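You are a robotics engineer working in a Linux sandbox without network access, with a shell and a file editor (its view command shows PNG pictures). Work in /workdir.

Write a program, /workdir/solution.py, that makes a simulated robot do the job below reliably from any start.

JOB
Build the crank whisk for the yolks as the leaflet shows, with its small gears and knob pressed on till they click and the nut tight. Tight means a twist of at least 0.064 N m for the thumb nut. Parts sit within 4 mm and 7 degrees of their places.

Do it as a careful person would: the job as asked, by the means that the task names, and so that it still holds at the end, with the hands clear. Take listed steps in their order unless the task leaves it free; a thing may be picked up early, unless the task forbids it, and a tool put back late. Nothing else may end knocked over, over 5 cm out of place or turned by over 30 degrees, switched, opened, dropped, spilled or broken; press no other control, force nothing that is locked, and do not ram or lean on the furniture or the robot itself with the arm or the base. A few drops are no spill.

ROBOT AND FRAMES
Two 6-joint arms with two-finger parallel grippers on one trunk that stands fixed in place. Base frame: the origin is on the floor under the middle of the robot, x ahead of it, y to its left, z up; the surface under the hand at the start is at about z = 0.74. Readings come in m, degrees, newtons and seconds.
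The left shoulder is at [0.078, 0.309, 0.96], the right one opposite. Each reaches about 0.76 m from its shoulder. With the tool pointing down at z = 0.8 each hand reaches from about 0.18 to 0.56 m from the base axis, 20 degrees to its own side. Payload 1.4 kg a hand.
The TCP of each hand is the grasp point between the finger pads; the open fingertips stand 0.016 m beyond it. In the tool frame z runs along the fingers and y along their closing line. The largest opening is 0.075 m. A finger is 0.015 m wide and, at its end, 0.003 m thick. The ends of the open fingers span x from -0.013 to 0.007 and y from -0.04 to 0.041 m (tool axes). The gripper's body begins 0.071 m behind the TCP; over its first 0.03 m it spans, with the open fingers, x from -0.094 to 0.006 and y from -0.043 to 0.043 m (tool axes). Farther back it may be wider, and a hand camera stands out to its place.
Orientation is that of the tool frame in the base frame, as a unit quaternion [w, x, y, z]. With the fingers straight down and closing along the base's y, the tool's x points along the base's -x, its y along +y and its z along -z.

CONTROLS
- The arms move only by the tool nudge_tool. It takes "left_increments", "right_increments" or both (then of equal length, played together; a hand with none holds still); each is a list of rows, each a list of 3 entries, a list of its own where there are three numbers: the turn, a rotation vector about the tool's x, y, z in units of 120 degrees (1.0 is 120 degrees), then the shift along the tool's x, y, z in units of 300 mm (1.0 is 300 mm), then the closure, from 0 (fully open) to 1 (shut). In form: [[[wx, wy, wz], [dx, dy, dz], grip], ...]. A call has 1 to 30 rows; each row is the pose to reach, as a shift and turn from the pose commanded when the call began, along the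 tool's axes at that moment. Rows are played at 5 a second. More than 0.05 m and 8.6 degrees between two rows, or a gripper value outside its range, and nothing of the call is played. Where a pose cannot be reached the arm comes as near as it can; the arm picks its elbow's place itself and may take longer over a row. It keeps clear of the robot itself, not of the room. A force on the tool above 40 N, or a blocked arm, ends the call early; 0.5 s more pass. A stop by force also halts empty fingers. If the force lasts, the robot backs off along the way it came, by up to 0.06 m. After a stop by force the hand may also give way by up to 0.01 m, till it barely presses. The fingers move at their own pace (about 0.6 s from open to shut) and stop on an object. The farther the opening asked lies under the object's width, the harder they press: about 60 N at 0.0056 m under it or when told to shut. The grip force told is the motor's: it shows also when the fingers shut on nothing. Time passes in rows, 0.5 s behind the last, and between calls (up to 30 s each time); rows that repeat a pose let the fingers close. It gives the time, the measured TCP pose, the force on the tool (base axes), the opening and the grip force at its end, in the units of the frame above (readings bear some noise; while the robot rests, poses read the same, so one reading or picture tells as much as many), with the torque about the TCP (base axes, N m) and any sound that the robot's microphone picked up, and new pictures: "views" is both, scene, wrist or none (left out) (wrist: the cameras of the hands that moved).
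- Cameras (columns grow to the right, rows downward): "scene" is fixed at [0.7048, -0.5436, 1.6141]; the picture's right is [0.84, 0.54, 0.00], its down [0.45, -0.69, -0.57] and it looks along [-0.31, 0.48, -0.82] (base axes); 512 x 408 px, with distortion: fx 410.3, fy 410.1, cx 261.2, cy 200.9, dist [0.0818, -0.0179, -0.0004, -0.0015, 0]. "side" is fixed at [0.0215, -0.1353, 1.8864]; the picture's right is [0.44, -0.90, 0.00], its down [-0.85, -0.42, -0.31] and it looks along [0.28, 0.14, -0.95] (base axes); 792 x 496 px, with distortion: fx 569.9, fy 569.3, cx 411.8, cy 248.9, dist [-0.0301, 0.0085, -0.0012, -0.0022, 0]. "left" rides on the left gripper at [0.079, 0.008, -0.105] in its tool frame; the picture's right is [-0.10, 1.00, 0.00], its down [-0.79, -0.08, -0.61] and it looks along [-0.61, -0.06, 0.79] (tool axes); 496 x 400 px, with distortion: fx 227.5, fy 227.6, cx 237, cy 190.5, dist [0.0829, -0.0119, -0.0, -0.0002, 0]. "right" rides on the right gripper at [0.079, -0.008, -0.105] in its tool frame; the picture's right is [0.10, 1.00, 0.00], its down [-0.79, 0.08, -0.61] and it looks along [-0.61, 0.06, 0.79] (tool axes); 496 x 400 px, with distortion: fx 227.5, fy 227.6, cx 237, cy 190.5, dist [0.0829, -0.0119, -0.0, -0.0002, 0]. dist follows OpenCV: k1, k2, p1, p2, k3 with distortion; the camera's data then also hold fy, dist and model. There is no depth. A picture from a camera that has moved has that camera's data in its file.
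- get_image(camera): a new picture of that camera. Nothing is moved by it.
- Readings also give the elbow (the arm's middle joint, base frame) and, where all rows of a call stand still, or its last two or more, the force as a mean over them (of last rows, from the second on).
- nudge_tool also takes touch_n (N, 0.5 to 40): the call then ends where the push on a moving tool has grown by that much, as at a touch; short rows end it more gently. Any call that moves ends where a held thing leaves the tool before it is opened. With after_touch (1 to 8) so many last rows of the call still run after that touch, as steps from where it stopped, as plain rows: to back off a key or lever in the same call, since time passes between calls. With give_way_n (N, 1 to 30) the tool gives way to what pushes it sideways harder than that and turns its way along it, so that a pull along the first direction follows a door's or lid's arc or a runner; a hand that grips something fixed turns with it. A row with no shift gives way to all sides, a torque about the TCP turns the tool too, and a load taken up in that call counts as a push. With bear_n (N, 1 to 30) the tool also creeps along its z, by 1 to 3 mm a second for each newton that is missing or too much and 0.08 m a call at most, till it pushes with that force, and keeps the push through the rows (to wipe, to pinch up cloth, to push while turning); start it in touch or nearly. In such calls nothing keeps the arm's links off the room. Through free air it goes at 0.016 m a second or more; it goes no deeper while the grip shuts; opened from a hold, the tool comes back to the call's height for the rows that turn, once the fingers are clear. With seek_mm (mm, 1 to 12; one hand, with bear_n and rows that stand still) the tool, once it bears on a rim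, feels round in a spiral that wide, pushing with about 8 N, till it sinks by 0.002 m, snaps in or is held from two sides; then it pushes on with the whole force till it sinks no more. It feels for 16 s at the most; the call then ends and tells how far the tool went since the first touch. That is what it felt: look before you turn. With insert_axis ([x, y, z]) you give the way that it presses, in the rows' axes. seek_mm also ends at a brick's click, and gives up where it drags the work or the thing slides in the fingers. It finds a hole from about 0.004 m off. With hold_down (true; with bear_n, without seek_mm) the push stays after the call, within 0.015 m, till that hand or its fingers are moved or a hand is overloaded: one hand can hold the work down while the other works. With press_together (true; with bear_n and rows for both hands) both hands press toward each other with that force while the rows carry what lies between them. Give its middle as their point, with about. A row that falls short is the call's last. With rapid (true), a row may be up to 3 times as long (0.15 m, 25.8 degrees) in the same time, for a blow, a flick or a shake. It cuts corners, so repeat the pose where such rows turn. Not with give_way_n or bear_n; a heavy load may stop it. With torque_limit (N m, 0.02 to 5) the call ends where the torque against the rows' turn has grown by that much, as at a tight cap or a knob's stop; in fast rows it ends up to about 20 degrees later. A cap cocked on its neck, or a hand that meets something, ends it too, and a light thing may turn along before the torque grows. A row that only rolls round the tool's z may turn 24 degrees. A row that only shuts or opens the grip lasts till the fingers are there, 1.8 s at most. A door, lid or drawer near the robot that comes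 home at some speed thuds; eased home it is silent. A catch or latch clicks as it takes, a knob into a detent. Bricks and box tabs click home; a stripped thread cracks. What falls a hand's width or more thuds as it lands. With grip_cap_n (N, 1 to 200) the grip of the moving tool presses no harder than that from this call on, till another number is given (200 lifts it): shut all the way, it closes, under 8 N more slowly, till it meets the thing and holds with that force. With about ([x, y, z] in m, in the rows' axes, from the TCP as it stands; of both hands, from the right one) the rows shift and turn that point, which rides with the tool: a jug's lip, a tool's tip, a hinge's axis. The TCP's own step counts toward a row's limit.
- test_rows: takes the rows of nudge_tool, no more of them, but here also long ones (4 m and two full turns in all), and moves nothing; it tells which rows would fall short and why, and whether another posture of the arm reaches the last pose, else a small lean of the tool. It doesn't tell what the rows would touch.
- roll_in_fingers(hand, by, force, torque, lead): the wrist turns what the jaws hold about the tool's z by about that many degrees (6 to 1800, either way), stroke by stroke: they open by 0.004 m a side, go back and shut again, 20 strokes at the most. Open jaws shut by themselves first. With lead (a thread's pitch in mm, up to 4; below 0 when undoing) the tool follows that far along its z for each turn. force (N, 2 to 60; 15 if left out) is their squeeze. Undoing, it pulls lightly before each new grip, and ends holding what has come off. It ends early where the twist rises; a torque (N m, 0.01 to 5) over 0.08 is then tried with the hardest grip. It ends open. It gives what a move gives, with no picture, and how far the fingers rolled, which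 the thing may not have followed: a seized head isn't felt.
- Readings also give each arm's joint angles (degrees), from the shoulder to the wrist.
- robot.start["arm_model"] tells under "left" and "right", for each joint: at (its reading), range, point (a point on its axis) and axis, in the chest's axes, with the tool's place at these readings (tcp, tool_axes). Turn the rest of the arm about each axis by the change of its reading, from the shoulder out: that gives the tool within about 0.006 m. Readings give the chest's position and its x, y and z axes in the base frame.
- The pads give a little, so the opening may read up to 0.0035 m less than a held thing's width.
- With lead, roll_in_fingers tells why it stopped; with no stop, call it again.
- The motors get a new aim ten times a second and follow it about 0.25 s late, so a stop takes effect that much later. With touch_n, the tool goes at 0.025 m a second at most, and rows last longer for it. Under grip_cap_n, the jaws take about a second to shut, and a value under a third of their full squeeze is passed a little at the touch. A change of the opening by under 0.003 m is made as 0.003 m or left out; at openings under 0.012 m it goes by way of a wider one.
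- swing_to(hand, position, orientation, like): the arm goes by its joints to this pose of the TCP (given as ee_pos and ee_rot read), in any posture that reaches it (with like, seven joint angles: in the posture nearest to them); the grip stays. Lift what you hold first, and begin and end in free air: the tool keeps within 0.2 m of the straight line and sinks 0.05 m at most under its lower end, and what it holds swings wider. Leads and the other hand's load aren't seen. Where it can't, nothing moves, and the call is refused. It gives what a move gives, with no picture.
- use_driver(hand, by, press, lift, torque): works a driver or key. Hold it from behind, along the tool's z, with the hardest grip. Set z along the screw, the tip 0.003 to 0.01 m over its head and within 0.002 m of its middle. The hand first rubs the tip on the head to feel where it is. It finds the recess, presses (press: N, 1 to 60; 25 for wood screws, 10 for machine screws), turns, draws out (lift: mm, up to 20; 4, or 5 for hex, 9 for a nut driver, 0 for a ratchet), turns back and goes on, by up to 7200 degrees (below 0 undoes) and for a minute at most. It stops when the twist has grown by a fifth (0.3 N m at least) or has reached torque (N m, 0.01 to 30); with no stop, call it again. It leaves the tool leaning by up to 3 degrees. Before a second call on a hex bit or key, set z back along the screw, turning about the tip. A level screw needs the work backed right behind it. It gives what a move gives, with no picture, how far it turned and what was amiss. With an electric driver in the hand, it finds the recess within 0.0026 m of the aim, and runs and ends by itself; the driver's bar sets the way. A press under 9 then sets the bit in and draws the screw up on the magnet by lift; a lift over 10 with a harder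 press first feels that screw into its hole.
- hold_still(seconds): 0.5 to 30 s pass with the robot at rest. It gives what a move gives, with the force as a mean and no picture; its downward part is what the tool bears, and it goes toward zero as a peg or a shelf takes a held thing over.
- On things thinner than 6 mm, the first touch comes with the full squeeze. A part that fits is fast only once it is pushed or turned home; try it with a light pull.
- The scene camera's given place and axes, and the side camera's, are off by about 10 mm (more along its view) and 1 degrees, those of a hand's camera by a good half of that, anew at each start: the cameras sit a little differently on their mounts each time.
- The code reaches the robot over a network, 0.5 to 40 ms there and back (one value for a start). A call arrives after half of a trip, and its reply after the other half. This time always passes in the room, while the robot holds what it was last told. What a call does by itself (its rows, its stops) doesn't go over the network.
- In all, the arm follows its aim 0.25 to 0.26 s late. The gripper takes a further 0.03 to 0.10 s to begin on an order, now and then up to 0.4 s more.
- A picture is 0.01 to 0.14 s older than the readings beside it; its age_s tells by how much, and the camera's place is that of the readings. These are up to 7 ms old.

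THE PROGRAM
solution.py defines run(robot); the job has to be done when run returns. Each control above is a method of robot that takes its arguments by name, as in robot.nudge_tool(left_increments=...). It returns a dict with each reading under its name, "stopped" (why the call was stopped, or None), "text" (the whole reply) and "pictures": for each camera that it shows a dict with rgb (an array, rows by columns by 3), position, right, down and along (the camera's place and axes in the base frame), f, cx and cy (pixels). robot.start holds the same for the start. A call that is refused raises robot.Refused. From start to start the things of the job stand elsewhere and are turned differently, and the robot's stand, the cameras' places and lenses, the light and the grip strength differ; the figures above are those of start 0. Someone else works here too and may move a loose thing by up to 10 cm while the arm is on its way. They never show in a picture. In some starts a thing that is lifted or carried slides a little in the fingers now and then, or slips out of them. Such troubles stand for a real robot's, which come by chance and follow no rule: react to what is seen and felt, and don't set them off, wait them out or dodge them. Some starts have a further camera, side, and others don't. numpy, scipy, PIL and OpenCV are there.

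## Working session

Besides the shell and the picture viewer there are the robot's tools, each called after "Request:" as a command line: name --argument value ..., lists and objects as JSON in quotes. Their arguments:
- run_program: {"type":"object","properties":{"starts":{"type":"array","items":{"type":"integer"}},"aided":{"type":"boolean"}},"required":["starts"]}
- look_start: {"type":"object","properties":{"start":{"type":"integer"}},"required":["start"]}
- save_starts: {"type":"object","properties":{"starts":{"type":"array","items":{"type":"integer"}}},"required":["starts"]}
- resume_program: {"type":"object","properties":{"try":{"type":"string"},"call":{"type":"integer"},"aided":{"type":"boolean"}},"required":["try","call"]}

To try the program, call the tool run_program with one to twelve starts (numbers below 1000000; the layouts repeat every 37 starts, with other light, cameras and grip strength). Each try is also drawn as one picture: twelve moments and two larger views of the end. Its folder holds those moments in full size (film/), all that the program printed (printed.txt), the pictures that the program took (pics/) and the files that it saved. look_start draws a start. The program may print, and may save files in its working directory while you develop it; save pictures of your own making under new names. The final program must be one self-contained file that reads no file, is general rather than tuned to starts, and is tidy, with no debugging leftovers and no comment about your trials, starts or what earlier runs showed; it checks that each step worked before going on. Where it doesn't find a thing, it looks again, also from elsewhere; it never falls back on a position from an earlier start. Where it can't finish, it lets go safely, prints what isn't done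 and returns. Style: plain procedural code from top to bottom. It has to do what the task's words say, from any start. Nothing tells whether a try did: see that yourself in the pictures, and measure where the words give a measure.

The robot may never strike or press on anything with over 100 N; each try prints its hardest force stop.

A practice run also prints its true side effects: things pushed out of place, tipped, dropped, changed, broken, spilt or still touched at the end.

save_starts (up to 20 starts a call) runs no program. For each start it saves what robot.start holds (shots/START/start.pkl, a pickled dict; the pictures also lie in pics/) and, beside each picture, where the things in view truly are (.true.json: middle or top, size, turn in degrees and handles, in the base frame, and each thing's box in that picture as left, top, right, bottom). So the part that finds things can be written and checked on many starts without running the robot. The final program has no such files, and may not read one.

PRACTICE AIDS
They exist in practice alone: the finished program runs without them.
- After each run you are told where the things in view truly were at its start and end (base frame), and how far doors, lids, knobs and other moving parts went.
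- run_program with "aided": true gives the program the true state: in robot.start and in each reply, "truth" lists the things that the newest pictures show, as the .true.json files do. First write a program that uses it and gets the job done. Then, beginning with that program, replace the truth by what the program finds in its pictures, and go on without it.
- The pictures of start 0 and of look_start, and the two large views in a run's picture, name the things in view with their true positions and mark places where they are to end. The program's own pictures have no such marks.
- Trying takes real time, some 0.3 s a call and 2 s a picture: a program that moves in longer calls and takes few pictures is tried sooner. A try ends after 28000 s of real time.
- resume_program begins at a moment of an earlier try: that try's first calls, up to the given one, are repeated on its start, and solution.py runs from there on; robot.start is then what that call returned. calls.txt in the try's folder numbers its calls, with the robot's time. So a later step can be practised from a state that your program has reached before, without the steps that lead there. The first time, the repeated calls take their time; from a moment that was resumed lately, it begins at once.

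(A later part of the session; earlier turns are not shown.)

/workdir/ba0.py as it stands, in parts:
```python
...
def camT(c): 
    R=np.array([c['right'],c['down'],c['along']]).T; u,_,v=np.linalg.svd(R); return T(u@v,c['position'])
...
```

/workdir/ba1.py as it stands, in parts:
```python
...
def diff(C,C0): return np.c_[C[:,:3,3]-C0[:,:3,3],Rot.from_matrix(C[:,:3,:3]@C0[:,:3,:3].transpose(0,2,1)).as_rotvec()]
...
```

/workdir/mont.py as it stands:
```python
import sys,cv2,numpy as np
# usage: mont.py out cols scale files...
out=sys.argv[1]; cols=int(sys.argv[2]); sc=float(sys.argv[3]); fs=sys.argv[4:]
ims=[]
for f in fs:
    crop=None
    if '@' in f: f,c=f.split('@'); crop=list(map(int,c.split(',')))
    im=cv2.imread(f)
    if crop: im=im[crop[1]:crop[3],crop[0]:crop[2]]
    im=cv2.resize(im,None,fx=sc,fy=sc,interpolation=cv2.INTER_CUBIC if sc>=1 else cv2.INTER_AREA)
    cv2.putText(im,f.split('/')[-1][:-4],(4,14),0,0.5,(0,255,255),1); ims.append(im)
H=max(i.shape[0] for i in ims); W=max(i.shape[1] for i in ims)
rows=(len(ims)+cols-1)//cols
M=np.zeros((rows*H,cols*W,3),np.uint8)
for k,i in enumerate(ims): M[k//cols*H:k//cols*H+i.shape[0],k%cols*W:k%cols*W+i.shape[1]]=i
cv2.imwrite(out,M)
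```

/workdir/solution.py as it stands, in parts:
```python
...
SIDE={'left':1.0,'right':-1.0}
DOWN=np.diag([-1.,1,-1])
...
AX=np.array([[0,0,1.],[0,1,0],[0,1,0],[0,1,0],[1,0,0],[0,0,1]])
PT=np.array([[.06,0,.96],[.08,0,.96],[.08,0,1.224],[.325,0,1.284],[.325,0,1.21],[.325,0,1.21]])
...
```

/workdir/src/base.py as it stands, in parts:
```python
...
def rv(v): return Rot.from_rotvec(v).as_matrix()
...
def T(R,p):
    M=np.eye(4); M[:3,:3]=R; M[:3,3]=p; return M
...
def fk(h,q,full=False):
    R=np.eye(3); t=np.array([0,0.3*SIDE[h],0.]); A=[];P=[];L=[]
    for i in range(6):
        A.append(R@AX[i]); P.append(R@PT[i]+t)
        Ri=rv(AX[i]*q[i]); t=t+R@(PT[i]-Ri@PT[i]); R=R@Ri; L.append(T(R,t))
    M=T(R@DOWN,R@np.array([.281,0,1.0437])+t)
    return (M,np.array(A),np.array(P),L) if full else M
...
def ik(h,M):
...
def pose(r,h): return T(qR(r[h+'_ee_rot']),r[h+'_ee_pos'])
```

```bash
cd /workdir && cat > ba2.py <<'E'
from ba1 import *
from scipy.optimize import least_squares
MASS=[0,1.5,1.0,.45,.4,.7]
COM=np.array([[.06,0,.94],[.08,0,1.09],[.2,0,1.27],[.36,0,1.25],[.325,0,1.2],[.325,0,1.12]])
def gravity(h,q):
    M,A,P,L=fk(h,q,True); c=[L[i][:3,:3]@COM[i]+L[i][:3,3] for i in range(6)]
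    return np.array([sum(A[j]@np.cross(c[i]-P[j],[0,0,-9.81*MASS[i]]) for i in range(j,6)) for j in range(6)])
def fit(s,h,use):
    V,C,H,cnt=pickle.load(open(f'tmp/free{s}.pkl','rb'))
    k=[i for i,v in enumerate(V) if v['h']==h and cnt[i]>150]
    Q=np.array([V[i]['q'] for i in k]); Ct=C[k]; TG=np.array([gravity(h,q) for q in Q])
    Q=np.array([ik(h,V[i]['C']@np.linalg.inv(np.linalg.inv(V[k[0]]['M'])@V[k[0]]['C'])) for i in k]) if 0 else Q
    SG=np.array([np.sign(V[i]['q']-V[i]['q0']) for i in k])
    CM=[np.linalg.inv(fk(h,V[i]['q']))@V[i]['C'] for i in k]
    X=np.mean(CM,0); u,_,vt=np.linalg.svd(X[:3,:3]); X[:3,:3]=u@vt
    Q=np.array([ik(h,V[i]['C']@np.linalg.inv(X)) for i in k])
    blocks=dict(off=6,cam=6,gauge=4,comp=6,back=6,gsign=6,gain=6,sin=6,cos=6,tilt=3,sin2=6,cos2=6)
    names=['off','cam','gauge']+use
    def un(x):
        d={n:np.zeros(m) for n,m in blocks.items()}; i=0
        for n in names: d[n]=x[i:i+blocks[n]]; i+=blocks[n]
        return d
    def f(x,raw=False):
        d=un(x); Qm=Q-Q.mean(0)
        q=Q+d['off']+d['comp']*TG+d['back']*SG+d['gsign']*np.tanh(TG/.1)+d['gain']*Qm+d['sin']*np.sin(Q)+d['cos']*np.cos(Q)+d['sin2']*np.sin(2*Q)+d['cos2']*np.cos(2*Q)
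        Cm=np.array([fk(h,a) for a in q])@X@T(rv(d['cam'][3:]),d['cam'][:3])
        g=d['gauge']; c=np.array([.4,0,.74]); Rg=rv([d['tilt'][0],d['tilt'][1],g[2]])
        Cg=Ct.copy(); Cg[:,:3,:3]=Rg@Ct[:,:3,:3]; Cg[:,:3,3]=(Ct[:,:3,3]-c)@Rg.T*(1+g[3])+c+[g[0],g[1],d['tilt'][2]]
        D=diff(Cg,Cm)
        if raw: return D
        return np.r_[(D*[1000,1000,1000,200,200,200]).ravel(),x*3]
    o=least_squares(f,np.zeros(sum(blocks[n] for n in names)),loss='soft_l1',max_nfev=15); D=f(o.x,True); d=un(o.x)
    print(s,h,use,'rms mm',(np.median(np.abs(D[:,:3]),0)*1480).round(2),'deg',np.degrees(np.median(np.abs(D[:,3:]),0)*1.48).round(3))
    return d,D,Q,TG
if __name__=='__main__':
  for s in ('0','11','23'):
    for h in ('left','right'):
        for use in ([],['comp'],['comp','back']):
            d,D,Q,TG=fit(s,h,use)
        print('   off',np.degrees(d['off']).round(2),'cam',(d['cam'][:3]*1000).round(1),np.degrees(d['cam'][3:]).round(2),'gauge',d['gauge'].round(4))
        for n in use: print('  ',n,np.degrees(d[n]).round(3))
E
time python3 ba2.py
```

```text
0 left [] rms mm [0.85 0.67 1.2 ] deg [0.527 0.186 0.223]
0 left ['comp'] rms mm [0.57 0.64 1.1 ] deg [0.535 0.179 0.213]
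0 left ['comp', 'back'] rms mm [0.43 0.39 1.07] deg [0.541 0.187 0.11 ]
   off [-5.64 -0.44 -0.76 -0.14  1.27  0.61] cam [-4.7  4.6 -7.4] [-0.57  0.06 -0.69] gauge [-0.0329 -0.0297 -0.077   0.0072]
   comp [ 0.     0.043  0.219  0.359  0.94  -0.   ]
   back [-0.128  0.009  0.034 -0.015  0.016 -0.034]
0 right [] rms mm [0.47 0.57 0.91] deg [0.536 0.205 0.167]
0 right ['comp'] rms mm [0.4  0.54 0.91] deg [0.574 0.151 0.169]
0 right ['comp', 'back'] rms mm [0.41 0.48 0.87] deg [0.57  0.138 0.123]
   off [-0.42 -0.51  0.36 -0.56 -1.58  1.5 ] cam [-1.6 -1.  -5.4] [-0.59  0.6  -1.42] gauge [ 0.0023 -0.0071  0.0028  0.0087]
   comp [-0.     0.043  0.015  0.595 -0.587 -0.   ]
   back [-0.068  0.014 -0.013 -0.013 -0.022 -0.005]
11 left [] rms mm [0.62 0.71 1.02] deg [0.265 0.145 0.158]
11 left ['comp'] rms mm [0.47 0.74 0.9 ] deg [0.266 0.086 0.15 ]
11 left ['comp', 'back'] rms mm [0.38 0.52 0.86] deg [0.271 0.094 0.05 ]
   off [-0.63 -0.5  -0.58 -1.74 -0.83  1.04] cam [ 0.4 -1.  -9.9] [ 0.34  0.77 -0.72] gauge [-0.0052 -0.0036 -0.0055  0.0048]
   comp [-0.     0.04   0.128  0.292  0.631  0.   ]
   back [-0.114 -0.009  0.026 -0.011 -0.013 -0.025]
11 right [] rms mm [0.42 0.62 0.68] deg [0.255 0.147 0.151]
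11 right ['comp'] rms mm [0.36 0.68 0.45] deg [0.289 0.118 0.149]
11 right ['comp', 'back'] rms mm [0.34 0.36 0.56] deg [0.322 0.115 0.07 ]
   off [-1.64 -0.26 -0.49 -2.28 -1.6   0.06] cam [ 2.5  1.2 -1.2] [ 0.23  0.03 -0.07] gauge [ 0.013  -0.0105 -0.0236  0.005 ]
   comp [-0.     0.036  0.064  0.38  -0.587  0.   ]
   back [-0.099 -0.005 -0.023 -0.021 -0.092 -0.04 ]
23 left [] rms mm [0.68 0.62 1.66] deg [0.646 0.199 0.204]
23 left ['comp'] rms mm [0.57 0.59 1.55] deg [0.601 0.171 0.192]
23 left ['comp', 'back'] rms mm [0.39 0.51 1.57] deg [0.585 0.156 0.106]
   off [-2.55 -0.34 -0.22 -1.87  0.26 -1.08] cam [-1.   7.7  5.8] [-0.04 -0.51  0.98] gauge [-0.0003 -0.0171 -0.0429  0.0033]
   comp [-0.     0.039  0.101  0.223  1.219 -0.   ]
   back [-0.109 -0.023 -0.006 -0.012  0.053 -0.041]
23 right [] rms mm [0.61 1.03 2.14] deg [0.295 0.334 0.233]
23 right ['comp'] rms mm [0.65 1.1  2.  ] deg [0.217 0.268 0.245]
23 right ['comp', 'back'] rms mm [0.46 0.79 1.81] deg [0.201 0.293 0.16 ]
   off [ 5.51  0.24 -0.24  6.41  0.24 -0.28] cam [ 2.1 -1.1 -8.6] [ 0.15 -0.09  0.27] gauge [-0.0477  0.0295  0.0859  0.0161]
   comp [0.    0.01  0.079 0.677 0.426 0.   ]
   back [-0.104 -0.036 -0.006  0.042 -0.008  0.034]
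real	0m23.870s
user	0m30.587s
sys	0m0.028s
```

```bash
cd /workdir && cat > t.py <<'E'
from ba2 import *
for s in ('0','11','23'):
    for h in ('left','right'):
        for use in (['tilt'],['tilt','comp'],['tilt','comp','back'],['tilt','comp','back','gain'],['tilt','comp','back','gsign']):
            d,D,Q,TG=fit(s,h,use)
        print('   off',np.degrees(d['off']).round(2),'cam',(d['cam'][:3]*1000).round(1),np.degrees(d['cam'][3:]).round(2),'gauge',d['gauge'].round(4),'tilt',np.degrees(d['tilt'][:2]).round(2),d['tilt'][2].round(4))
        for n in use[1:]: print('  ',n,np.degrees(d[n]).round(3))
print(TG.mean(0),TG.std(0))
E
time python3 t.py
```

```text
0 left ['tilt'] rms mm [0.64 0.66 0.45] deg [0.162 0.126 0.23 ]
0 left ['tilt', 'comp'] rms mm [0.58 0.45 0.34] deg [0.057 0.077 0.206]
0 left ['tilt', 'comp', 'back'] rms mm [0.32 0.26 0.28] deg [0.047 0.066 0.039]
0 left ['tilt', 'comp', 'back', 'gain'] rms mm [0.31 0.25 0.26] deg [0.061 0.06  0.045]
0 left ['tilt', 'comp', 'back', 'gsign'] rms mm [0.27 0.25 0.25] deg [0.037 0.052 0.042]
   off [ 0.35  0.17  0.26 -0.17  0.79  0.65] cam [-4.6  4.5 -7.5] [-0.48  0.04 -0.74] gauge [-0.0062  0.0035  0.0274  0.0075] tilt [-0.02  1.17] -0.0057
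   comp [0.    0.037 0.005 0.311 0.054 0.   ]
   back [-0.133  0.006  0.004 -0.009 -0.004 -0.04 ]
   gsign [-0.     0.166  0.263  0.18   0.171  0.   ]
0 right ['tilt'] rms mm [0.47 0.49 0.42] deg [0.16  0.181 0.174]
0 right ['tilt', 'comp'] rms mm [0.35 0.46 0.28] deg [0.061 0.064 0.167]
0 right ['tilt', 'comp', 'back'] rms mm [0.3  0.41 0.26] deg [0.057 0.061 0.088]
0 right ['tilt', 'comp', 'back', 'gain'] rms mm [0.28 0.41 0.27] deg [0.06  0.064 0.095]
0 right ['tilt', 'comp', 'back', 'gsign'] rms mm [0.32 0.36 0.3 ] deg [0.049 0.066 0.084]
   off [-0.21  0.19  0.27 -0.44 -1.41  1.51] cam [-1.7 -1.2 -5. ] [-0.56  0.62 -1.41] gauge [-0.0049 -0.0067  0.0066  0.0085] tilt [-0.17  1.26] -0.0075
   comp [ 0.     0.044  0.015  0.369  0.581 -0.   ]
   back [-0.08  -0.014  0.002  0.005 -0.015 -0.015]
   gsign [0.    0.19  0.267 0.12  0.088 0.   ]
11 left ['tilt'] rms mm [0.58 0.65 0.5 ] deg [0.158 0.13  0.172]
11 left ['tilt', 'comp'] rms mm [0.49 0.66 0.33] deg [0.062 0.071 0.173]
11 left ['tilt', 'comp', 'back'] rms mm [0.32 0.38 0.26] deg [0.078 0.065 0.044]
11 left ['tilt', 'comp', 'back', 'gain'] rms mm [0.26 0.37 0.29] deg [0.064 0.059 0.046]
11 left ['tilt', 'comp', 'back', 'gsign'] rms mm [0.3  0.4  0.23] deg [0.061 0.039 0.044]
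   off [-1.26 -0.01  0.01 -1.84 -1.11  1.06] cam [  0.3  -1.1 -10. ] [ 0.41  0.76 -0.75] gauge [-0.012  -0.0082 -0.0167  0.0051] tilt [-0.11  0.68] -0.003
   comp [ 0.     0.037  0.032  0.232 -0.269  0.   ]
   back [-0.117  0.005  0.013 -0.013 -0.026 -0.025]
   gsign [ 0.    -0.011  0.013  0.151  0.196  0.   ]
11 right ['tilt'] rms mm [0.43 0.67 0.49] deg [0.192 0.143 0.155]
11 right ['tilt', 'comp'] rms mm [0.34 0.6  0.35] deg [0.066 0.099 0.148]
11 right ['tilt', 'comp', 'back'] rms mm [0.22 0.28 0.36] deg [0.083 0.095 0.058]
11 right ['tilt', 'comp', 'back', 'gain'] rms mm [0.25 0.28 0.3 ] deg [0.077 0.091 0.057]
11 right ['tilt', 'comp', 'back', 'gsign'] rms mm [0.22 0.3  0.28] deg [0.056 0.059 0.056]
   off [-0.88  0.23 -0.28 -2.33 -1.45  0.05] cam [ 2.4  0.9 -0.8] [ 0.26  0.04 -0.05] gauge [ 0.0051 -0.0056 -0.0102  0.0056] tilt [0.01 0.86] -0.0053
   comp [-0.     0.026  0.105  0.132  0.347 -0.   ]
   back [-0.107 -0.002 -0.012 -0.01  -0.014 -0.049]
   gsign [ 0.     0.231 -0.281  0.187  0.119  0.   ]
23 left ['tilt'] rms mm [0.61 0.62 0.41] deg [0.16  0.115 0.194]
23 left ['tilt', 'comp'] rms mm [0.47 0.62 0.3 ] deg [0.081 0.097 0.189]
23 left ['tilt', 'comp', 'back'] rms mm [0.67 0.6  0.43] deg [0.183 0.136 0.055]
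23 left ['tilt', 'comp', 'back', 'gain'] rms mm [0.33 0.37 0.27] deg [0.055 0.062 0.051]
23 left ['tilt', 'comp', 'back', 'gsign'] rms mm [0.66 0.57 0.4 ] deg [0.092 0.133 0.05 ]
   off [-0.08 -0.   -0.03 -0.47 -0.24 -1.02] cam [-1.   7.9  5.6] [ 0.02 -0.53  0.89] gauge [ 0.0072 -0.0032  0.0004  0.0026] tilt [-0.15  1.11] 0.0009
   comp [-0.     0.056 -0.092  0.078  0.011 -0.   ]
   back [-0.103 -0.016 -0.002 -0.068  0.002 -0.037]
   gsign [-0.    -0.003 -0.031  0.012  0.17   0.   ]
23 right ['tilt'] rms mm [0.68 0.87 0.5 ] deg [0.181 0.312 0.171]
23 right ['tilt', 'comp'] rms mm [0.68 0.82 0.77] deg [0.107 0.172 0.15 ]
23 right ['tilt', 'comp', 'back'] rms mm [0.75 0.63 0.65] deg [0.087 0.189 0.078]
23 right ['tilt', 'comp', 'back', 'gain'] rms mm [0.68 0.68 0.56] deg [0.087 0.248 0.059]
23 right ['tilt', 'comp', 'back', 'gsign'] rms mm [0.78 0.66 0.66] deg [0.083 0.191 0.072]
   off [ 0.25  0.13  0.14  6.43 -0.42 -0.32] cam [ 2.3 -1.1 -8.8] [ 0.17 -0.12  0.29] gauge [-0.0204 -0.0034 -0.0066  0.0171] tilt [-0.88  0.44] -0.0063
   comp [ 0.     0.051  0.01   0.737 -0.007 -0.   ]
   back [-0.096 -0.077 -0.012  0.088 -0.034  0.001]
   gsign [-0.     0.135  0.135  0.01   0.199  0.   ]
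[ 0.      8.3096  5.2021  0.2331 -0.0098  0.    ] [0.     2.0423 0.3182 0.2862 0.1281 0.    ]
real	0m50.043s
user	1m11.647s
sys	0m0.040s
```

```bash
cd /workdir && ls -l --time-style=full-iso runs/005_start*/solution.py runs/005_start*/log.pkl | awk '{print $7,$9}'; cat > ba3.py <<'E'
from ba1 import *
from ba2 import gravity
def fkv(h,Q,E=None):
    n=len(Q); M=np.tile(T(np.eye(3),[0,.3*SIDE[h],0]),(n,1,1))
    for i in range(6):
        A=np.tile(np.eye(4),(n,1,1)); A[:,:3,:3]=rv(Q[:,i:i+1]*AX[i]); A[:,:3,3]=PT[i]-A[:,:3,:3]@PT[i]
        if E is not None:
            Re=rv(E[i,3:]); M=M@T(Re,PT[i]-Re@PT[i]+E[i,:3])
        M=M@A
    return M@T(DOWN,[.281,0,1.0437])
def load(s,h):
    V,C,H,cnt=pickle.load(open(f'tmp/free{s}.pkl','rb'))
    k=[i for i,v in enumerate(V) if v['h']==h and cnt[i]>150]
    X=np.mean([np.linalg.inv(fk(h,V[i]['q']))@V[i]['C'] for i in k],0); u,_,vt=np.linalg.svd(X[:3,:3]); X[:3,:3]=u@vt
    Q=np.array([ik(h,V[i]['C']@np.linalg.inv(X)) for i in k]); TG=np.array([gravity(h,q) for q in Q])
    SG=np.array([np.sign(V[i]['q']-V[i]['q0']) for i in k]); return Q,TG,SG,C[k],X
def fit(s,h,use,show=False):
    Q,TG,SG,Ct,X=load(s,h)
    blocks=dict(off=6,cam=6,base=6,scale=1,comp=6,back=6,gsign=6,gain=6,geo=30,sin=6,cos=6)
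    names=['off','cam','base','scale']+use
    def un(x):
        d={n:np.zeros(m) for n,m in blocks.items()}; i=0
        for n in names: d[n]=x[i:i+blocks[n]]; i+=blocks[n]
        return d
    def f(x):
        d=un(x); q=Q+d['off']+d['comp']*(TG-TG.mean(0))*.2+d['back']*SG*.2+d['gsign']*np.tanh(TG/.05)*[0,0,0,.2,.2,0]+d['gain']*(Q-Q.mean(0))
        Cm=fkv(h,q,np.r_[d['base'],d['geo']].reshape(6,6))@X@T(rv(d['cam'][3:]),d['cam'][:3])
        Cg=Ct.copy(); c=np.array([.4,0,.74]); Cg[:,:3,3]=(Ct[:,:3,3]-c)*(1+d['scale'][0])+c
        return (diff(Cg,Cm)*[1000,1000,1000,250,250,250]).ravel()
    n=sum(blocks[k] for k in names); x=np.zeros(n)
    for it in range(6):
        r=f(x); w=1/np.sqrt(1+(r/.8)**2) if it>1 else r*0+1
        J=np.stack([(f(x+1e-6*e)-r)/1e-6 for e in np.eye(n)],1)*w[:,None]
        x-=np.linalg.solve(J.T@J+np.eye(n)*100,J.T@(r*w)+100*x)
    D=f(x).reshape(-1,6); d=un(x)
    print(s,h,use,(np.median(np.abs(D),0)*1.48).round(2))
    if show:
        print('   off',np.degrees(d['off']).round(2),'cam',(d['cam'][:3]*1000).round(1),np.degrees(d['cam'][3:]).round(2),'base',(d['base'][:3]*1000).round(1),np.degrees(d['base'][3:]).round(2),d['scale'])
        for n in use: print('  ',n,np.degrees(d[n]*(.2 if n!='gain' else 1)).round(3) if n!='geo' else (d[n].reshape(5,6)*[1000,1000,1000,57,57,57]).round(1))
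if __name__=='__main__':
  for s in ('0','11','23'):
    for h in ('left','right'):
        fit(s,h,['comp','back','gsign'],True); fit(s,h,['comp','back','gsign','gain']); fit(s,h,['comp','back','gsign','geo'],s=='23' and h=='right')
E
time python3 ba3.py
```

```text
14:34:00.298990893 runs/005_start0/log.pkl
14:31:43.390226032 runs/005_start0/solution.py
14:34:02.410990982 runs/005_start11/log.pkl
14:31:43.205657080 runs/005_start11/solution.py
14:33:58.538990819 runs/005_start23/log.pkl
14:31:42.949558457 runs/005_start23/solution.py
0 left ['comp', 'back', 'gsign'] [0.29 0.26 0.26 0.15 0.21 0.19]
   off [-0.61  0.64  0.53 -0.01  0.79  0.65] cam [-4.6  4.5 -7.5] [-0.48  0.04 -0.74] base [ 9.9  5.5 -1. ] [ 0.01 -1.17 -0.61] [0.0074]
   comp [0.    0.037 0.011 0.355 0.331 0.   ]
   back [-0.136  0.007  0.007 -0.01  -0.006 -0.039]
   gsign [0.    0.    0.    0.139 0.103 0.   ]
0 left ['comp', 'back', 'gsign', 'gain'] [0.26 0.24 0.22 0.15 0.23 0.17]
0 left ['comp', 'back', 'gsign', 'geo'] [0.21 0.26 0.22 0.15 0.23 0.16]
0 right ['comp', 'back', 'gsign'] [0.34 0.35 0.29 0.21 0.27 0.35]
   off [-0.29  0.72  0.63 -0.37 -1.4   1.51] cam [-1.7 -1.1 -5.1] [-0.56  0.62 -1.41] base [-1.9  8.3 -0.9] [ 0.16 -1.26 -0.29] [0.0084]
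   comp [0.    0.043 0.015 0.413 0.56  0.   ]
   back [-0.091 -0.015 -0.002  0.004 -0.016 -0.023]
   gsign [0.    0.    0.    0.094 0.078 0.   ]
0 right ['comp', 'back', 'gsign', 'gain'] [0.32 0.34 0.28 0.22 0.25 0.34]
0 right ['comp', 'back', 'gsign', 'geo'] [0.29 0.32 0.22 0.2  0.23 0.29]
11 left ['comp', 'back', 'gsign'] [0.34 0.41 0.23 0.25 0.18 0.2 ]
   off [-0.14  0.32  0.19 -1.72 -1.13  1.06] cam [ 0.3 -1.1 -9.9] [ 0.41  0.77 -0.75] base [ 4.2  2.1 -0.3] [ 0.12 -0.7  -0.14] [0.005]
   comp [0.    0.036 0.043 0.283 0.174 0.   ]
   back [-0.123  0.003  0.011 -0.012 -0.027 -0.026]
   gsign [0.    0.    0.    0.124 0.105 0.   ]
11 left ['comp', 'back', 'gsign', 'gain'] [0.28 0.35 0.26 0.27 0.19 0.2 ]
11 left ['comp', 'back', 'gsign', 'geo'] [0.27 0.39 0.18 0.23 0.18 0.19]
11 right ['comp', 'back', 'gsign'] [0.21 0.3  0.3  0.2  0.23 0.23]
   off [-0.15  0.65 -0.08 -2.17 -1.45  0.05] cam [ 2.4  0.9 -0.8] [ 0.26  0.05 -0.04] base [-5.5  2.  -0.1] [-0.03 -0.85 -0.15] [0.0057]
   comp [0.    0.034 0.074 0.241 0.433 0.   ]
   back [-0.108 -0.003 -0.006 -0.006 -0.023 -0.046]
   gsign [0.    0.    0.    0.149 0.078 0.   ]
11 right ['comp', 'back', 'gsign', 'gain'] [0.25 0.32 0.27 0.19 0.18 0.22]
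11 right ['comp', 'back', 'gsign', 'geo'] [0.19 0.25 0.25 0.19 0.2  0.25]
23 left ['comp', 'back', 'gsign'] [0.34 0.36 0.26 0.24 0.26 0.18]
   off [-0.03  0.88  0.39 -1.76 -0.28 -1.04] cam [-1.   7.4  5.9] [ 0.07 -0.53  0.92] base [-11.9   3.   -0.4] [ 0.1  -1.3  -0.03] [0.0044]
   comp [ 0.     0.034 -0.043  0.372  0.382  0.   ]
   back [-0.109  0.001 -0.001 -0.01  -0.011 -0.037]
   gsign [0.    0.    0.    0.106 0.1   0.   ]
23 left ['comp', 'back', 'gsign', 'gain'] [0.29 0.32 0.3  0.23 0.27 0.22]
23 left ['comp', 'back', 'gsign', 'geo'] [0.25 0.27 0.24 0.18 0.24 0.17]
23 right ['comp', 'back', 'gsign'] [0.42 0.61 0.48 0.4  0.62 0.3 ]
   off [ 0.32  0.29  0.04  7.32 -0.32 -0.32] cam [ 2.2 -0.7 -8.7] [ 0.15 -0.13  0.29] base [22.3 -0.9 -5.9] [ 0.79 -0.41  0.32] [0.0119]
   comp [ 0.     0.051 -0.018  0.768  0.199  0.   ]
   back [-0.114 -0.058 -0.009  0.019 -0.038 -0.015]
   gsign [ 0.     0.     0.    -0.038  0.126  0.   ]
23 right ['comp', 'back', 'gsign', 'gain'] [0.33 0.5  0.47 0.41 0.6  0.23]
23 right ['comp', 'back', 'gsign', 'geo'] [0.31 0.48 0.28 0.28 0.51 0.27]
   off [ 0.24  0.97  1.05  1.2  -0.14 -0.13] cam [ 0.4 26.   7.4] [ 0.15 -0.01  0.15] base [ 98.   70.6 -27.1] [ 0.73 -0.41  0.24] [-0.2294]
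   comp [ 0.     0.067 -0.174  0.975  0.273  0.   ]
   back [-0.105 -0.038  0.004  0.004 -0.035 -0.014]
   gsign [ 0.     0.     0.    -0.044  0.109  0.   ]
   geo [[ -3.6   0.4 -28.6   0.4   1.    0.2]
 [ -6.1   0.2 -64.4  -0.1   1.   -0.1]
 [-61.2   0.3  -2.3  -0.1   1.2  -0.2]
 [ -1.    0.1  17.3  -0.1   1.2  -0.1]
 [ -1.3  -0.1  10.   -0.1   0.   -0.1]]
real	0m2.668s
user	0m4.982s
sys	0m0.072s
```

```bash
cd /workdir && cat > t.py <<'E'
from ba1 import *
from ba0 import camT
for s in ('0','11','23'):
    L=pickle.load(open(f'runs/005_start{s}/log.pkl','rb'))
    for h in ('left','right'):
        X=np.mean([np.linalg.inv(pose(r,h))@camT(r['pictures'][h]) for r in L if h in r['pictures']],0)
        if s=='0': print(h,X[:3,3]*1000,Rot.from_matrix(X[:3,:3]).as_euler('ZYZ',degrees=True)); print(X)
        cmd=pose(L[0],h); E=[];S=[]
        for i in range(1,len(L)):
            r=L[i]
            if r['hand']!=h: continue
            D=np.linalg.inv(pose(L[i-1],h))@r['goal']; c0=cmd; cmd=cmd@D
            if h in r['pictures'] and len(E)<60:
                w=Rot.from_matrix(D[:3,:3]).as_rotvec()
                dq=ik(h,cmd)-ik(h,c0@T(rv(w*.9),D[:3,3]*.9))
                E.append(np.degrees(ik(h,camT(r['pictures'][h])@np.linalg.inv(X))-ik(h,cmd))); S.append(np.degrees(dq))
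        E=np.array(E);S=np.array(S)
        out=[]
        for j in range(6):
            a=E[S[:,j]>.3,j]; b=E[S[:,j]<-.3,j]; out.append(f'{(np.median(b)-np.median(a))/2:.2f}({a.std():.2f})')
        print(s,h,out)
E
python3 t.py
```

```text
left [  79.2208    7.766  -104.7554] [-174.4312   37.7309  -90.047 ]
[[-0.0964 -0.7872 -0.6091  0.0792]
 [ 0.9953 -0.0759 -0.0594  0.0078]
 [ 0.0005 -0.612   0.7909 -0.1048]
 [ 0.      0.      0.      1.    ]]
0 left ['0.16(0.13)', '0.38(0.25)', '0.36(0.15)', '0.24(0.26)', '0.19(0.15)', '0.29(0.16)']
right [  79.1519   -7.6502 -104.7749] [174.3732  37.7225 -90.0234]
[[ 0.0984 -0.7871 -0.6089  0.0792]
 [ 0.9951  0.078   0.06   -0.0077]
 [ 0.0002 -0.6118  0.791  -0.1048]
 [ 0.      0.      0.      1.    ]]
0 right ['0.12(0.13)', '0.42(0.16)', '0.37(0.23)', '0.22(0.19)', '0.27(0.15)', '0.26(0.14)']
11 left ['0.18(0.12)', '0.36(0.26)', '0.22(0.17)', '0.22(0.33)', '0.26(0.18)', '0.22(0.16)']
11 right ['0.07(0.14)', '0.33(0.24)', '0.30(0.20)', '0.19(0.30)', '0.20(0.16)', '0.30(0.15)']
23 left ['0.11(0.20)', '0.38(0.21)', '0.29(0.31)', '0.27(0.27)', '0.24(0.15)', '0.22(0.18)']
23 right ['0.15(0.12)', '0.41(0.63)', '0.33(0.30)', '0.29(2.08)', '0.24(0.13)', '0.32(0.23)']
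```

```bash
cd /workdir
cat > src/a_arm.py <<'E'
import numpy as np
import cv2
from scipy.spatial.transform import Rotation

TABLE = 0.74
SIDE = {"left": 1.0, "right": -1.0}
OTHER = {"left": "right", "right": "left"}
UP = np.array([0.0, 0.0, 1.0])
DOWN = np.diag([-1.0, 1.0, -1.0])

# The arm with its upper arm upright and the tool pointing down.
JOINT_AXES = np.array([[0, 0, 1], [0, 1, 0], [0, 1, 0], [0, 1, 0], [1, 0, 0], [0, 0, 1]], float)
JOINT_POINTS = np.array([[0.06, 0, 0.96], [0.08, 0, 0.96], [0.08, 0, 1.224],
                         [0.325, 0, 1.284], [0.325, 0, 1.21], [0.325, 0, 1.21]])
TCP_HOME = np.array([0.281, 0, 1.0437])
JOINT_LOW = np.radians([-140, -80, -68, -172, -80, -114])
JOINT_HIGH = np.radians([140, 110, 78, -10, 80, 114])
LINK_MASSES = np.array([0, 1.5, 1.0, 0.45, 0.4, 0.7])
LINK_CENTRES = np.array([[0.06, 0, 0.94], [0.08, 0, 1.09], [0.2, 0, 1.27],
                         [0.36, 0, 1.25], [0.325, 0, 1.2], [0.325, 0, 1.12]])
FRICTION = np.radians([0.13, 0.38, 0.32, 0.24, 0.23, 0.27])
PLAY = np.radians([0.115, 0, 0, 0, 0, 0.035])
WRIST_PLAY = np.radians([0, 0, 0, 0.125, 0.1, 0])

# What separates the true arm from its readings: base shift and turn, joint offsets,
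# camera shift and turn, sag per newton metre of joints 2 to 5, and a factor on the play.
ERROR_MEAN = np.r_[0, 0, 0, np.radians([0, -1, 0]), np.radians([0, 0.3, 0.3, 0, 0, 0]), np.zeros(6),
                   np.radians([0.037, 0.03, 0.33, 0.35]), 1.0]
ERROR_SPREAD = np.r_[0.012, 0.012, 0.003, np.radians([0.5, 0.5, 0.5]), np.radians([0.5, 0.5, 0.5, 3, 2, 1.5]),
                     0.006, 0.006, 0.006, np.radians([0.8, 0.8, 0.8]),
                     np.radians([0.008, 0.02, 0.08, 0.1]), 0.15]

WORLD = {}
ARMS = {}


def unit(v):
    return np.asarray(v, float) / np.linalg.norm(v, axis=-1, keepdims=True)


def turn(v):
    """Rotation matrices of rotation vectors."""
    return Rotation.from_rotvec(v).as_matrix()


def turn_vector(R):
    return Rotation.from_matrix(R).as_rotvec()


def frame(R=np.eye(3), p=(0, 0, 0)):
    R = np.asarray(R)
    M = np.zeros(R.shape[:-2] + (4, 4))
    M[..., :3, :3], M[..., :3, 3], M[..., 3, 3] = R, p, 1
    return M


def inverse(M):
    return frame(M[:3, :3].T, -M[:3, :3].T @ M[:3, 3])


def place(M, points):
    return np.asarray(points) @ M[:3, :3].T + M[:3, 3]


def shifted(M, d):
    return frame(M[:3, :3], M[:3, 3] + d)


def yaw_turn(degrees):
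    return turn(UP * np.radians(degrees))


def heading(v):
    return np.degrees(np.arctan2(v[1], v[0]))


def wrap(degrees):
    return (degrees + 180) % 360 - 180


def angle_between(a, b):
    return np.degrees(np.arccos(np.clip(unit(a) @ unit(b), -1, 1)))


def tool_turn(yaw, pitch=0.0, roll=0.0):
    """Tool pointing down, leaning by pitch toward the heading yaw, with its camera behind it."""
    return Rotation.from_euler("ZYX", [yaw, -pitch, roll], degrees=True).as_matrix() @ DOWN


def between(A, B, share):
    w = turn_vector(A[:3, :3].T @ B[:3, :3])
    return frame(A[:3, :3] @ turn(w * share), A[:3, 3] + (B[:3, 3] - A[:3, 3]) * share)


def shoulder(hand):
    return np.array([0.06, 0.3 * SIDE[hand], 0.96])


def link_frames(hand, q):
    q = np.asarray(q)
    M, links = frame(p=(0, 0.3 * SIDE[hand], 0)), []
    for j in range(6):
        R = turn(q[..., j, None] * JOINT_AXES[j])
        M = M @ frame(R, JOINT_POINTS[j] - R @ JOINT_POINTS[j])
        links.append(M)
    return links


def forward(hand, q):
    return link_frames(hand, q)[-1] @ frame(DOWN, TCP_HOME)


def backward(hand, M):
    """Joint angles for a read pose; beyond reach, the elbow's angle runs past its limit."""
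    R = M[..., :3, :3]
    W = M[..., :3, 3] - 0.1663 * R[..., 2] - 0.044 * R[..., 0] - shoulder(hand)
    q1 = np.arctan2(W[..., 1], W[..., 0])
    Q = turn(-q1[..., None] * UP) @ R @ DOWN
    lean = np.arctan2(Q[..., 0, 2], Q[..., 2, 2])
    q5 = -np.arcsin(np.clip(Q[..., 1, 2], -1, 1))
    q6 = np.arctan2(Q[..., 1, 0], Q[..., 1, 1])
    r = np.hypot(W[..., 0], W[..., 1]) - 0.02 + 0.074 * np.sin(lean)
    z = W[..., 2] + 0.074 * np.cos(lean)
    a, b, d = 0.264, np.hypot(0.245, 0.06), np.hypot(r, z)
    q2 = np.arctan2(r, z) - np.arccos(np.clip((a * a + d * d - b * b) / (2 * a * d), -1, 1))
    q3 = np.pi / 2 + np.arctan2(0.06, 0.245) - np.arccos(np.clip((a * a + b * b - d * d) / (2 * a * b), -1, 1))
    return np.stack([q1, q2, q3, lean - q2 - q3, q5, q6], -1)


def gravity_torques(hand, q):
    links = link_frames(hand, q)
    moment, mass, torques = 0.0, 0.0, []
    for j in range(5, -1, -1):
        R, p = links[j][..., :3, :3], links[j][..., :3, 3]
        moment = moment + LINK_MASSES[j] * (R @ LINK_CENTRES[j] + p)
        mass += LINK_MASSES[j]
        lever = moment - mass * (R @ JOINT_POINTS[j] + p)
        torques.append((np.cross(lever, -9.81 * UP) * (R @ JOINT_AXES[j])).sum(-1))
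    return np.stack(torques[::-1], -1)


def true_tool(hand, q, play=0.0, errors=None):
    """Where the tool truly is when the motors read q."""
    e = ARMS[hand]["errors"] if errors is None else errors
    torques = gravity_torques(hand, q)
    q = q + e[6:12] + np.r_[0, e[18:22], 0] * torques + WRIST_PLAY * np.tanh(torques / 0.05) + e[22] * play
    R = turn(e[3:6])
    return frame(R, shoulder(hand) - R @ shoulder(hand) + e[:3]) @ forward(hand, q)


def camera_mount(hand, errors=None):
    e = np.zeros(23) if errors is None else errors
    R = Rotation.from_euler("ZYZ", [-174.4 * SIDE[hand], 37.727, -90.035], degrees=True).as_matrix()
    return frame(R, (0.0792, 0.0077 * SIDE[hand], -0.10477)) @ frame(turn(e[15:18]), e[12:15])


def joints_for(hand, M, play=0.0):
    """The motor angles that truly bring the tool to M (one pose or a stack of them)."""
    aim = M
    for _ in range(3):
        q = backward(hand, aim)
        aim = forward(hand, q) @ np.linalg.inv(true_tool(hand, q, play)) @ M
    return backward(hand, aim)


def joint_room(hand, M):
    """Degrees left to the nearest joint limit."""
    q = joints_for(hand, M)
    return np.degrees(np.minimum(q - JOINT_LOW, JOINT_HIGH - q).min(-1))


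def tool(hand):
    arm = ARMS[hand]
    return true_tool(hand, arm["q"], arm["play"])


def camera_frame(picture):
    u, _, v = np.linalg.svd(np.array([picture["right"], picture["down"], picture["along"]]).T)
    return frame(u @ v, picture["position"])


def read_joints(hand, reply):
    picture = reply["pictures"].get(hand)
    if picture is not None:
        return backward(hand, camera_frame(picture) @ inverse(camera_mount(hand)))
    w, x, y, z = reply[hand + "_ee_rot"]
    return backward(hand, frame(Rotation.from_quat([x, y, z, w]).as_matrix(), reply[hand + "_ee_pos"]))


def take_readings(reply, hand, via=()):
    """Note a reply for the hand that moved; via are the joint angles that it passed."""
    arm = ARMS[hand]
    q = read_joints(hand, reply)
    way = [arm["q"]] + [v + (q - via[-1]) for v in via[:-1]] + [q]
    for a, b in zip(way, way[1:]):
        arm["play"] = np.clip(arm["play"] - (b - a), -PLAY, PLAY)
    arm.update(q=q, gap=reply[hand + "_finger_gap"], squeeze=reply[hand + "_finger_force"],
               force=np.array(reply[hand + "_force"]))
    WORLD["reply"] = reply


def begin(robot):
    WORLD.update(robot=robot, reply=robot.start)
    for hand in SIDE:
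        q = read_joints(hand, robot.start)
        ARMS[hand] = dict(q=q, aim=q.copy(), play=np.zeros(6), errors=ERROR_MEAN.copy(), grip=0.0, held=None)
        take_readings(robot.start, hand)


def grip_for(gap):
    return float(np.clip(1 - gap / 0.075, 0, 1))


def play_rows(hand, aims, grips, **options):
    """Send motor aims as the rows of one call."""
    arm = ARMS[hand]
    steps = inverse(forward(hand, arm["aim"])) @ forward(hand, np.array(aims))
    rows = [[(np.degrees(turn_vector(D[:3, :3])) / 120).tolist(), (D[:3, 3] / 0.3).tolist(), float(g)]
            for D, g in zip(steps, grips)]
    reply = WORLD["robot"].nudge_tool(**{hand + "_increments": rows}, **options)
    take_readings(reply, hand, [] if reply["stopped"] else list(aims))
    arm["aim"], arm["grip"] = np.array(aims[-1]), float(grips[-1])
    if reply["stopped"] or "out of reach" in reply["text"] or "bear_n" in options:
        arm["aim"] = arm["q"].copy()
    return reply


def move(hand, poses, speed=0.03, grip=None, free=True, rest=1, **options):
    """Go in straight lines through true tool poses, leading each joint by its friction.

    In free air the gap between aim and reading is then taken to be friction alone, which
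    cancels the sag under a load. Returns the last reply.
    """
    arm = ARMS[hand]
    way, here = [], tool(hand)
    for M in np.reshape(poses, (-1, 4, 4)):
        angle = np.degrees(np.linalg.norm(turn_vector(here[:3, :3].T @ M[:3, :3])))
        count = int(max(1, np.ceil(np.linalg.norm(M[:3, 3] - here[:3, 3]) / speed), np.ceil(angle / min(6.5, speed * 400))))
        way += [between(here, M, (k + 1) / count) for k in range(count)]
        here = M
    way = np.array(way)
    q = joints_for(hand, way)
    play, last, aims = arm["play"], arm["q"], []
    lead = np.clip(arm["aim"] - arm["q"], -FRICTION, FRICTION)
    surplus = arm["aim"] - arm["q"] - lead
    for k, row in enumerate(q):
        change = row - play - last
        moving = np.abs(change) > np.radians(0.02)
        play = np.where(moving, -PLAY * np.sign(change), play)
        lead = np.where(moving, FRICTION * np.sign(change), lead)
        last = row - play
        aims.append(last + lead + surplus * max(0.0, 1 - (k + 1) / min(len(q), 4)))
    aims += [aims[-1]] * rest
    views = options.pop("views", None)
    for first in range(0, len(aims), 30):
        part = aims[first:first + 30]
        extra = dict(views=views) if views and first + 30 >= len(aims) else {}
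        reply = play_rows(hand, part, [arm["grip"] if grip is None else grip] * len(part), **options, **extra)
        if reply["stopped"]:
            return reply
    if free:
        arm["aim"] = arm["q"] + lead
    return reply


def set_grip(hand, grip, cap=None, **options):
    if cap is not None:
        options["grip_cap_n"] = cap
    return play_rows(hand, [ARMS[hand]["aim"]] * 3, [grip] * 3, **options)
E
cat > src/b_calib.py <<'E'


def project(view, points):
    """Pixels of points given in the base frame."""
    lens, C = view["lens"], view["camera"]
    X = (points - C[:3, 3]) @ C[:3, :3]
    xy = X[..., :2] / np.maximum(X[..., 2:], 1e-3)
    r = np.minimum((xy * xy).sum(-1, keepdims=True), 3.0)
    k1, k2 = lens["dist"][:2]
    return xy * (1 + k1 * r + k2 * r * r) * (lens["f"], lens.get("fy", lens["f"])) + (lens["cx"], lens["cy"])


def sample(image, pixels):
    pixels = np.asarray(pixels, np.float32)
    flat = pixels if pixels.ndim == 3 else pixels.reshape(1, -1, 2)
    values = cv2.remap(image, flat, None, cv2.INTER_LINEAR)
    return values.reshape(pixels.shape[:-1] + image.shape[2:])


def make_view(hand, picture):
    arm = ARMS[hand]
    view = dict(hand=hand, rgb=picture["rgb"], lens={k: picture[k] for k in ("f", "fy", "cx", "cy", "dist")},
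                q=arm["q"].copy(), play=arm["play"].copy(), gap=arm["gap"])
    locate_view(view)
    return view


def locate_view(view):
    hand = view["hand"]
    view["tool"] = true_tool(hand, view["q"], view["play"])
    view["camera"] = view["tool"] @ camera_mount(hand, ARMS[hand]["errors"])


def look(hand):
    """A new picture of a hand's camera, with its true pose."""
    reply = WORLD["robot"].get_image(camera=hand)
    ARMS[hand]["q"] = read_joints(hand, reply)
    return make_view(hand, reply["pictures"][hand])
E
cat > src/exp2.py <<'E'
import pickle
def run(robot):
    begin(robot); V=[]; out=open('out.txt','w')
    tr={t['name']:t for t in robot.start['truth']}
    r=robot.get_image(camera='left'); print(r.keys(), r['text'][:300],file=out)
    def go(h,M,tag,**kw):
        move(h,M,rest=2,**kw); v=look(h); v['tag']=tag; V.append(v); M=np.reshape(M,(-1,4,4))[-1]
        print(tag,h,np.round((tool(h)[:3,3]-M[:3,3])*1000,1),np.round(np.degrees(ARMS[h]['q']-joints_for(h,M,ARMS[h]['play'])),2),file=out)
    for h in ('left','right'):
        s=SIDE[h]; o=OTHER[h]
        move(o,frame(tool_turn(-s*45),[.25,-s*.47,.98]))
        k=0
        for iy,y in enumerate((0.55,0.38,0.21,0.04) if h=='left' else (-.4,-.25,-.1,.05)):
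            for ix,x in list(enumerate((0.3,0.42,0.54,0.66)))[::1 if iy%2 else -1]:
                P=np.array([x,y,TABLE]); az=heading(P-shoulder(h)); d=np.linalg.norm((P-shoulder(h))[:2]); k+=1
                lean=np.clip((d-.38)*130,-15,32); roll=(12,-12,0)[k%3]; spin=(60,0,-60,20)[(k+iy)%4]
                for f in (1,.6,.3,0):
                    R=tool_turn(az,lean,roll*f)@yaw_turn(spin*f); M=frame(R,P-R[:,2]*.19)
                    if joint_room(h,M)>3: go(h,M,'survey'); break
                else: print('skip',h,x,y,file=out)
        move(h,frame(tool_turn(s*10),[.33,s*.3,.96]))
    # the right hand as seen by the left camera
    move('left',frame(tool_turn(0),[.33,.3,.96]))
    for g in (0,1):
      for yaw in (0,90):
        move('right',frame(tool_turn(yaw+20 if yaw==0 else yaw),[.36,-.06,.92]),grip=g); move('right',frame(tool_turn(yaw),[.36,-.06,.92]),grip=g)
        for ly,lp in ((-90,65),(-60,65)):
            R=tool_turn(ly,lp); M=frame(R,np.array([.36,-.05,.96])-R[:,2]*.17+[0,0,-.06])
            print(joint_room('left',M),file=out)
            go('left',M,'gripper'); V[-1]['other']=(ARMS['right']['q'].copy(),ARMS['right']['play'].copy(),ARMS['right']['gap'])
        v=look('right'); v['tag']='own'; V.append(v)
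    move('left',frame(tool_turn(0),[.33,.3,.96]))
    move('right',frame(tool_turn(0),[.33,-.3,.96]),grip=0)
    for t in robot.start['truth']:
        if 'board' in t['name'] or 'leaflet' in t['name']: continue
        c=np.array(t['centre']); h='left' if c[1]>0.0 else 'right'; az=heading(c-shoulder(h))
        top={'beating bowl':.83,'gear lid':.83,'drive gear':.805,'gear cover':.785}.get(t['name'],.775)
        for yaw,pitch in ((az,0),(az+80,0),(az-80,0),(az,-25),(az,25)):
            R=tool_turn(yaw,pitch); M=frame(R,[c[0],c[1],top+.03]); 
            if top>.82 and pitch>0: M=frame(R,np.array([c[0],c[1],top+.03])-R[:,2]*.04)
            B=np.array(tr['beating bowl']['centre'])
            pts=place(M,[[0,.045,.016],[0,-.045,.016],[.1,0,-.09],[-.1,.07,-.07],[-.1,-.07,-.07],[0,.08,-.07],[0,-.08,-.07]])
            if any(np.hypot(*(p-B)[:2])<.09 and p[2]<.835 for p in pts): continue
            if joint_room(h,M)<2: continue
            up=lambda A: frame(A[:3,:3],[A[0,3],A[1,3],max(A[2,3],.89)])
            if joint_room(h,up(M))<0: continue
            go(h,[up(tool(h)),up(M),M],t['name'])
        move(h,up(tool(h))); move(h,frame(tool_turn(0),[.3,SIDE[h]*.33,.95]))
    pickle.dump((V,robot.start['truth']),open('log.pkl','wb'))
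E
cat src/a_arm.py src/b_calib.py src/exp2.py > solution.py; python3 - <<'E'
exec(open('/workdir/solution.py').read())
import pickle
class R: start=pickle.load(open('/workdir/shots/0/start.pkl','rb'))
begin(R); print(ARMS['left']['q'],tool('left')); print(joints_for('left',tool('left')))
print(gravity_torques('left',ARMS['left']['q']))
for h in SIDE: print(forward(h,ARMS[h]['q'])[:3,3],R.start[h+'_ee_pos'])
for ly,lp in ((-90,65),(-60,65)):
    Rr=tool_turn(ly,lp); M=frame(Rr,np.array([.36,-.05,.96])-Rr[:,2]*.17+[0,0,-.06]); print(M[:3,3],joint_room('left',M))
E
```

```text
[ 0.44575765  0.09297022  0.16425781 -0.26387056  0.01144778 -0.4421531 ] [[-9.99993573e-01 -3.56601644e-03  3.69843767e-04  2.81755873e-01]
 [-3.56443771e-03  9.99984891e-01  4.18488718e-03  4.29017380e-01]
 [-3.84761555e-04  4.18354200e-03 -9.99991175e-01  9.78360884e-01]
 [ 0.00000000e+00  0.00000000e+00  0.00000000e+00  1.00000000e+00]]
[ 0.44575765  0.09297022  0.16425781 -0.26387055  0.0114477  -0.4421531 ]
[ 0.00000000e+00  6.04400858e+00  5.25331749e+00  1.65170933e-01
 -7.52395341e-03 -7.26754269e-19]
[0.28433832 0.43017082 0.97822518] [0.2847, 0.4301, 0.9781]
[ 0.28896613 -0.16748779  0.98129469] [0.2889, -0.1678, 0.9815]
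[0.36       0.10407232 0.9718451 ] 17.05697454359789
[0.28296384 0.08343055 0.9718451 ] 16.895216836263007
```

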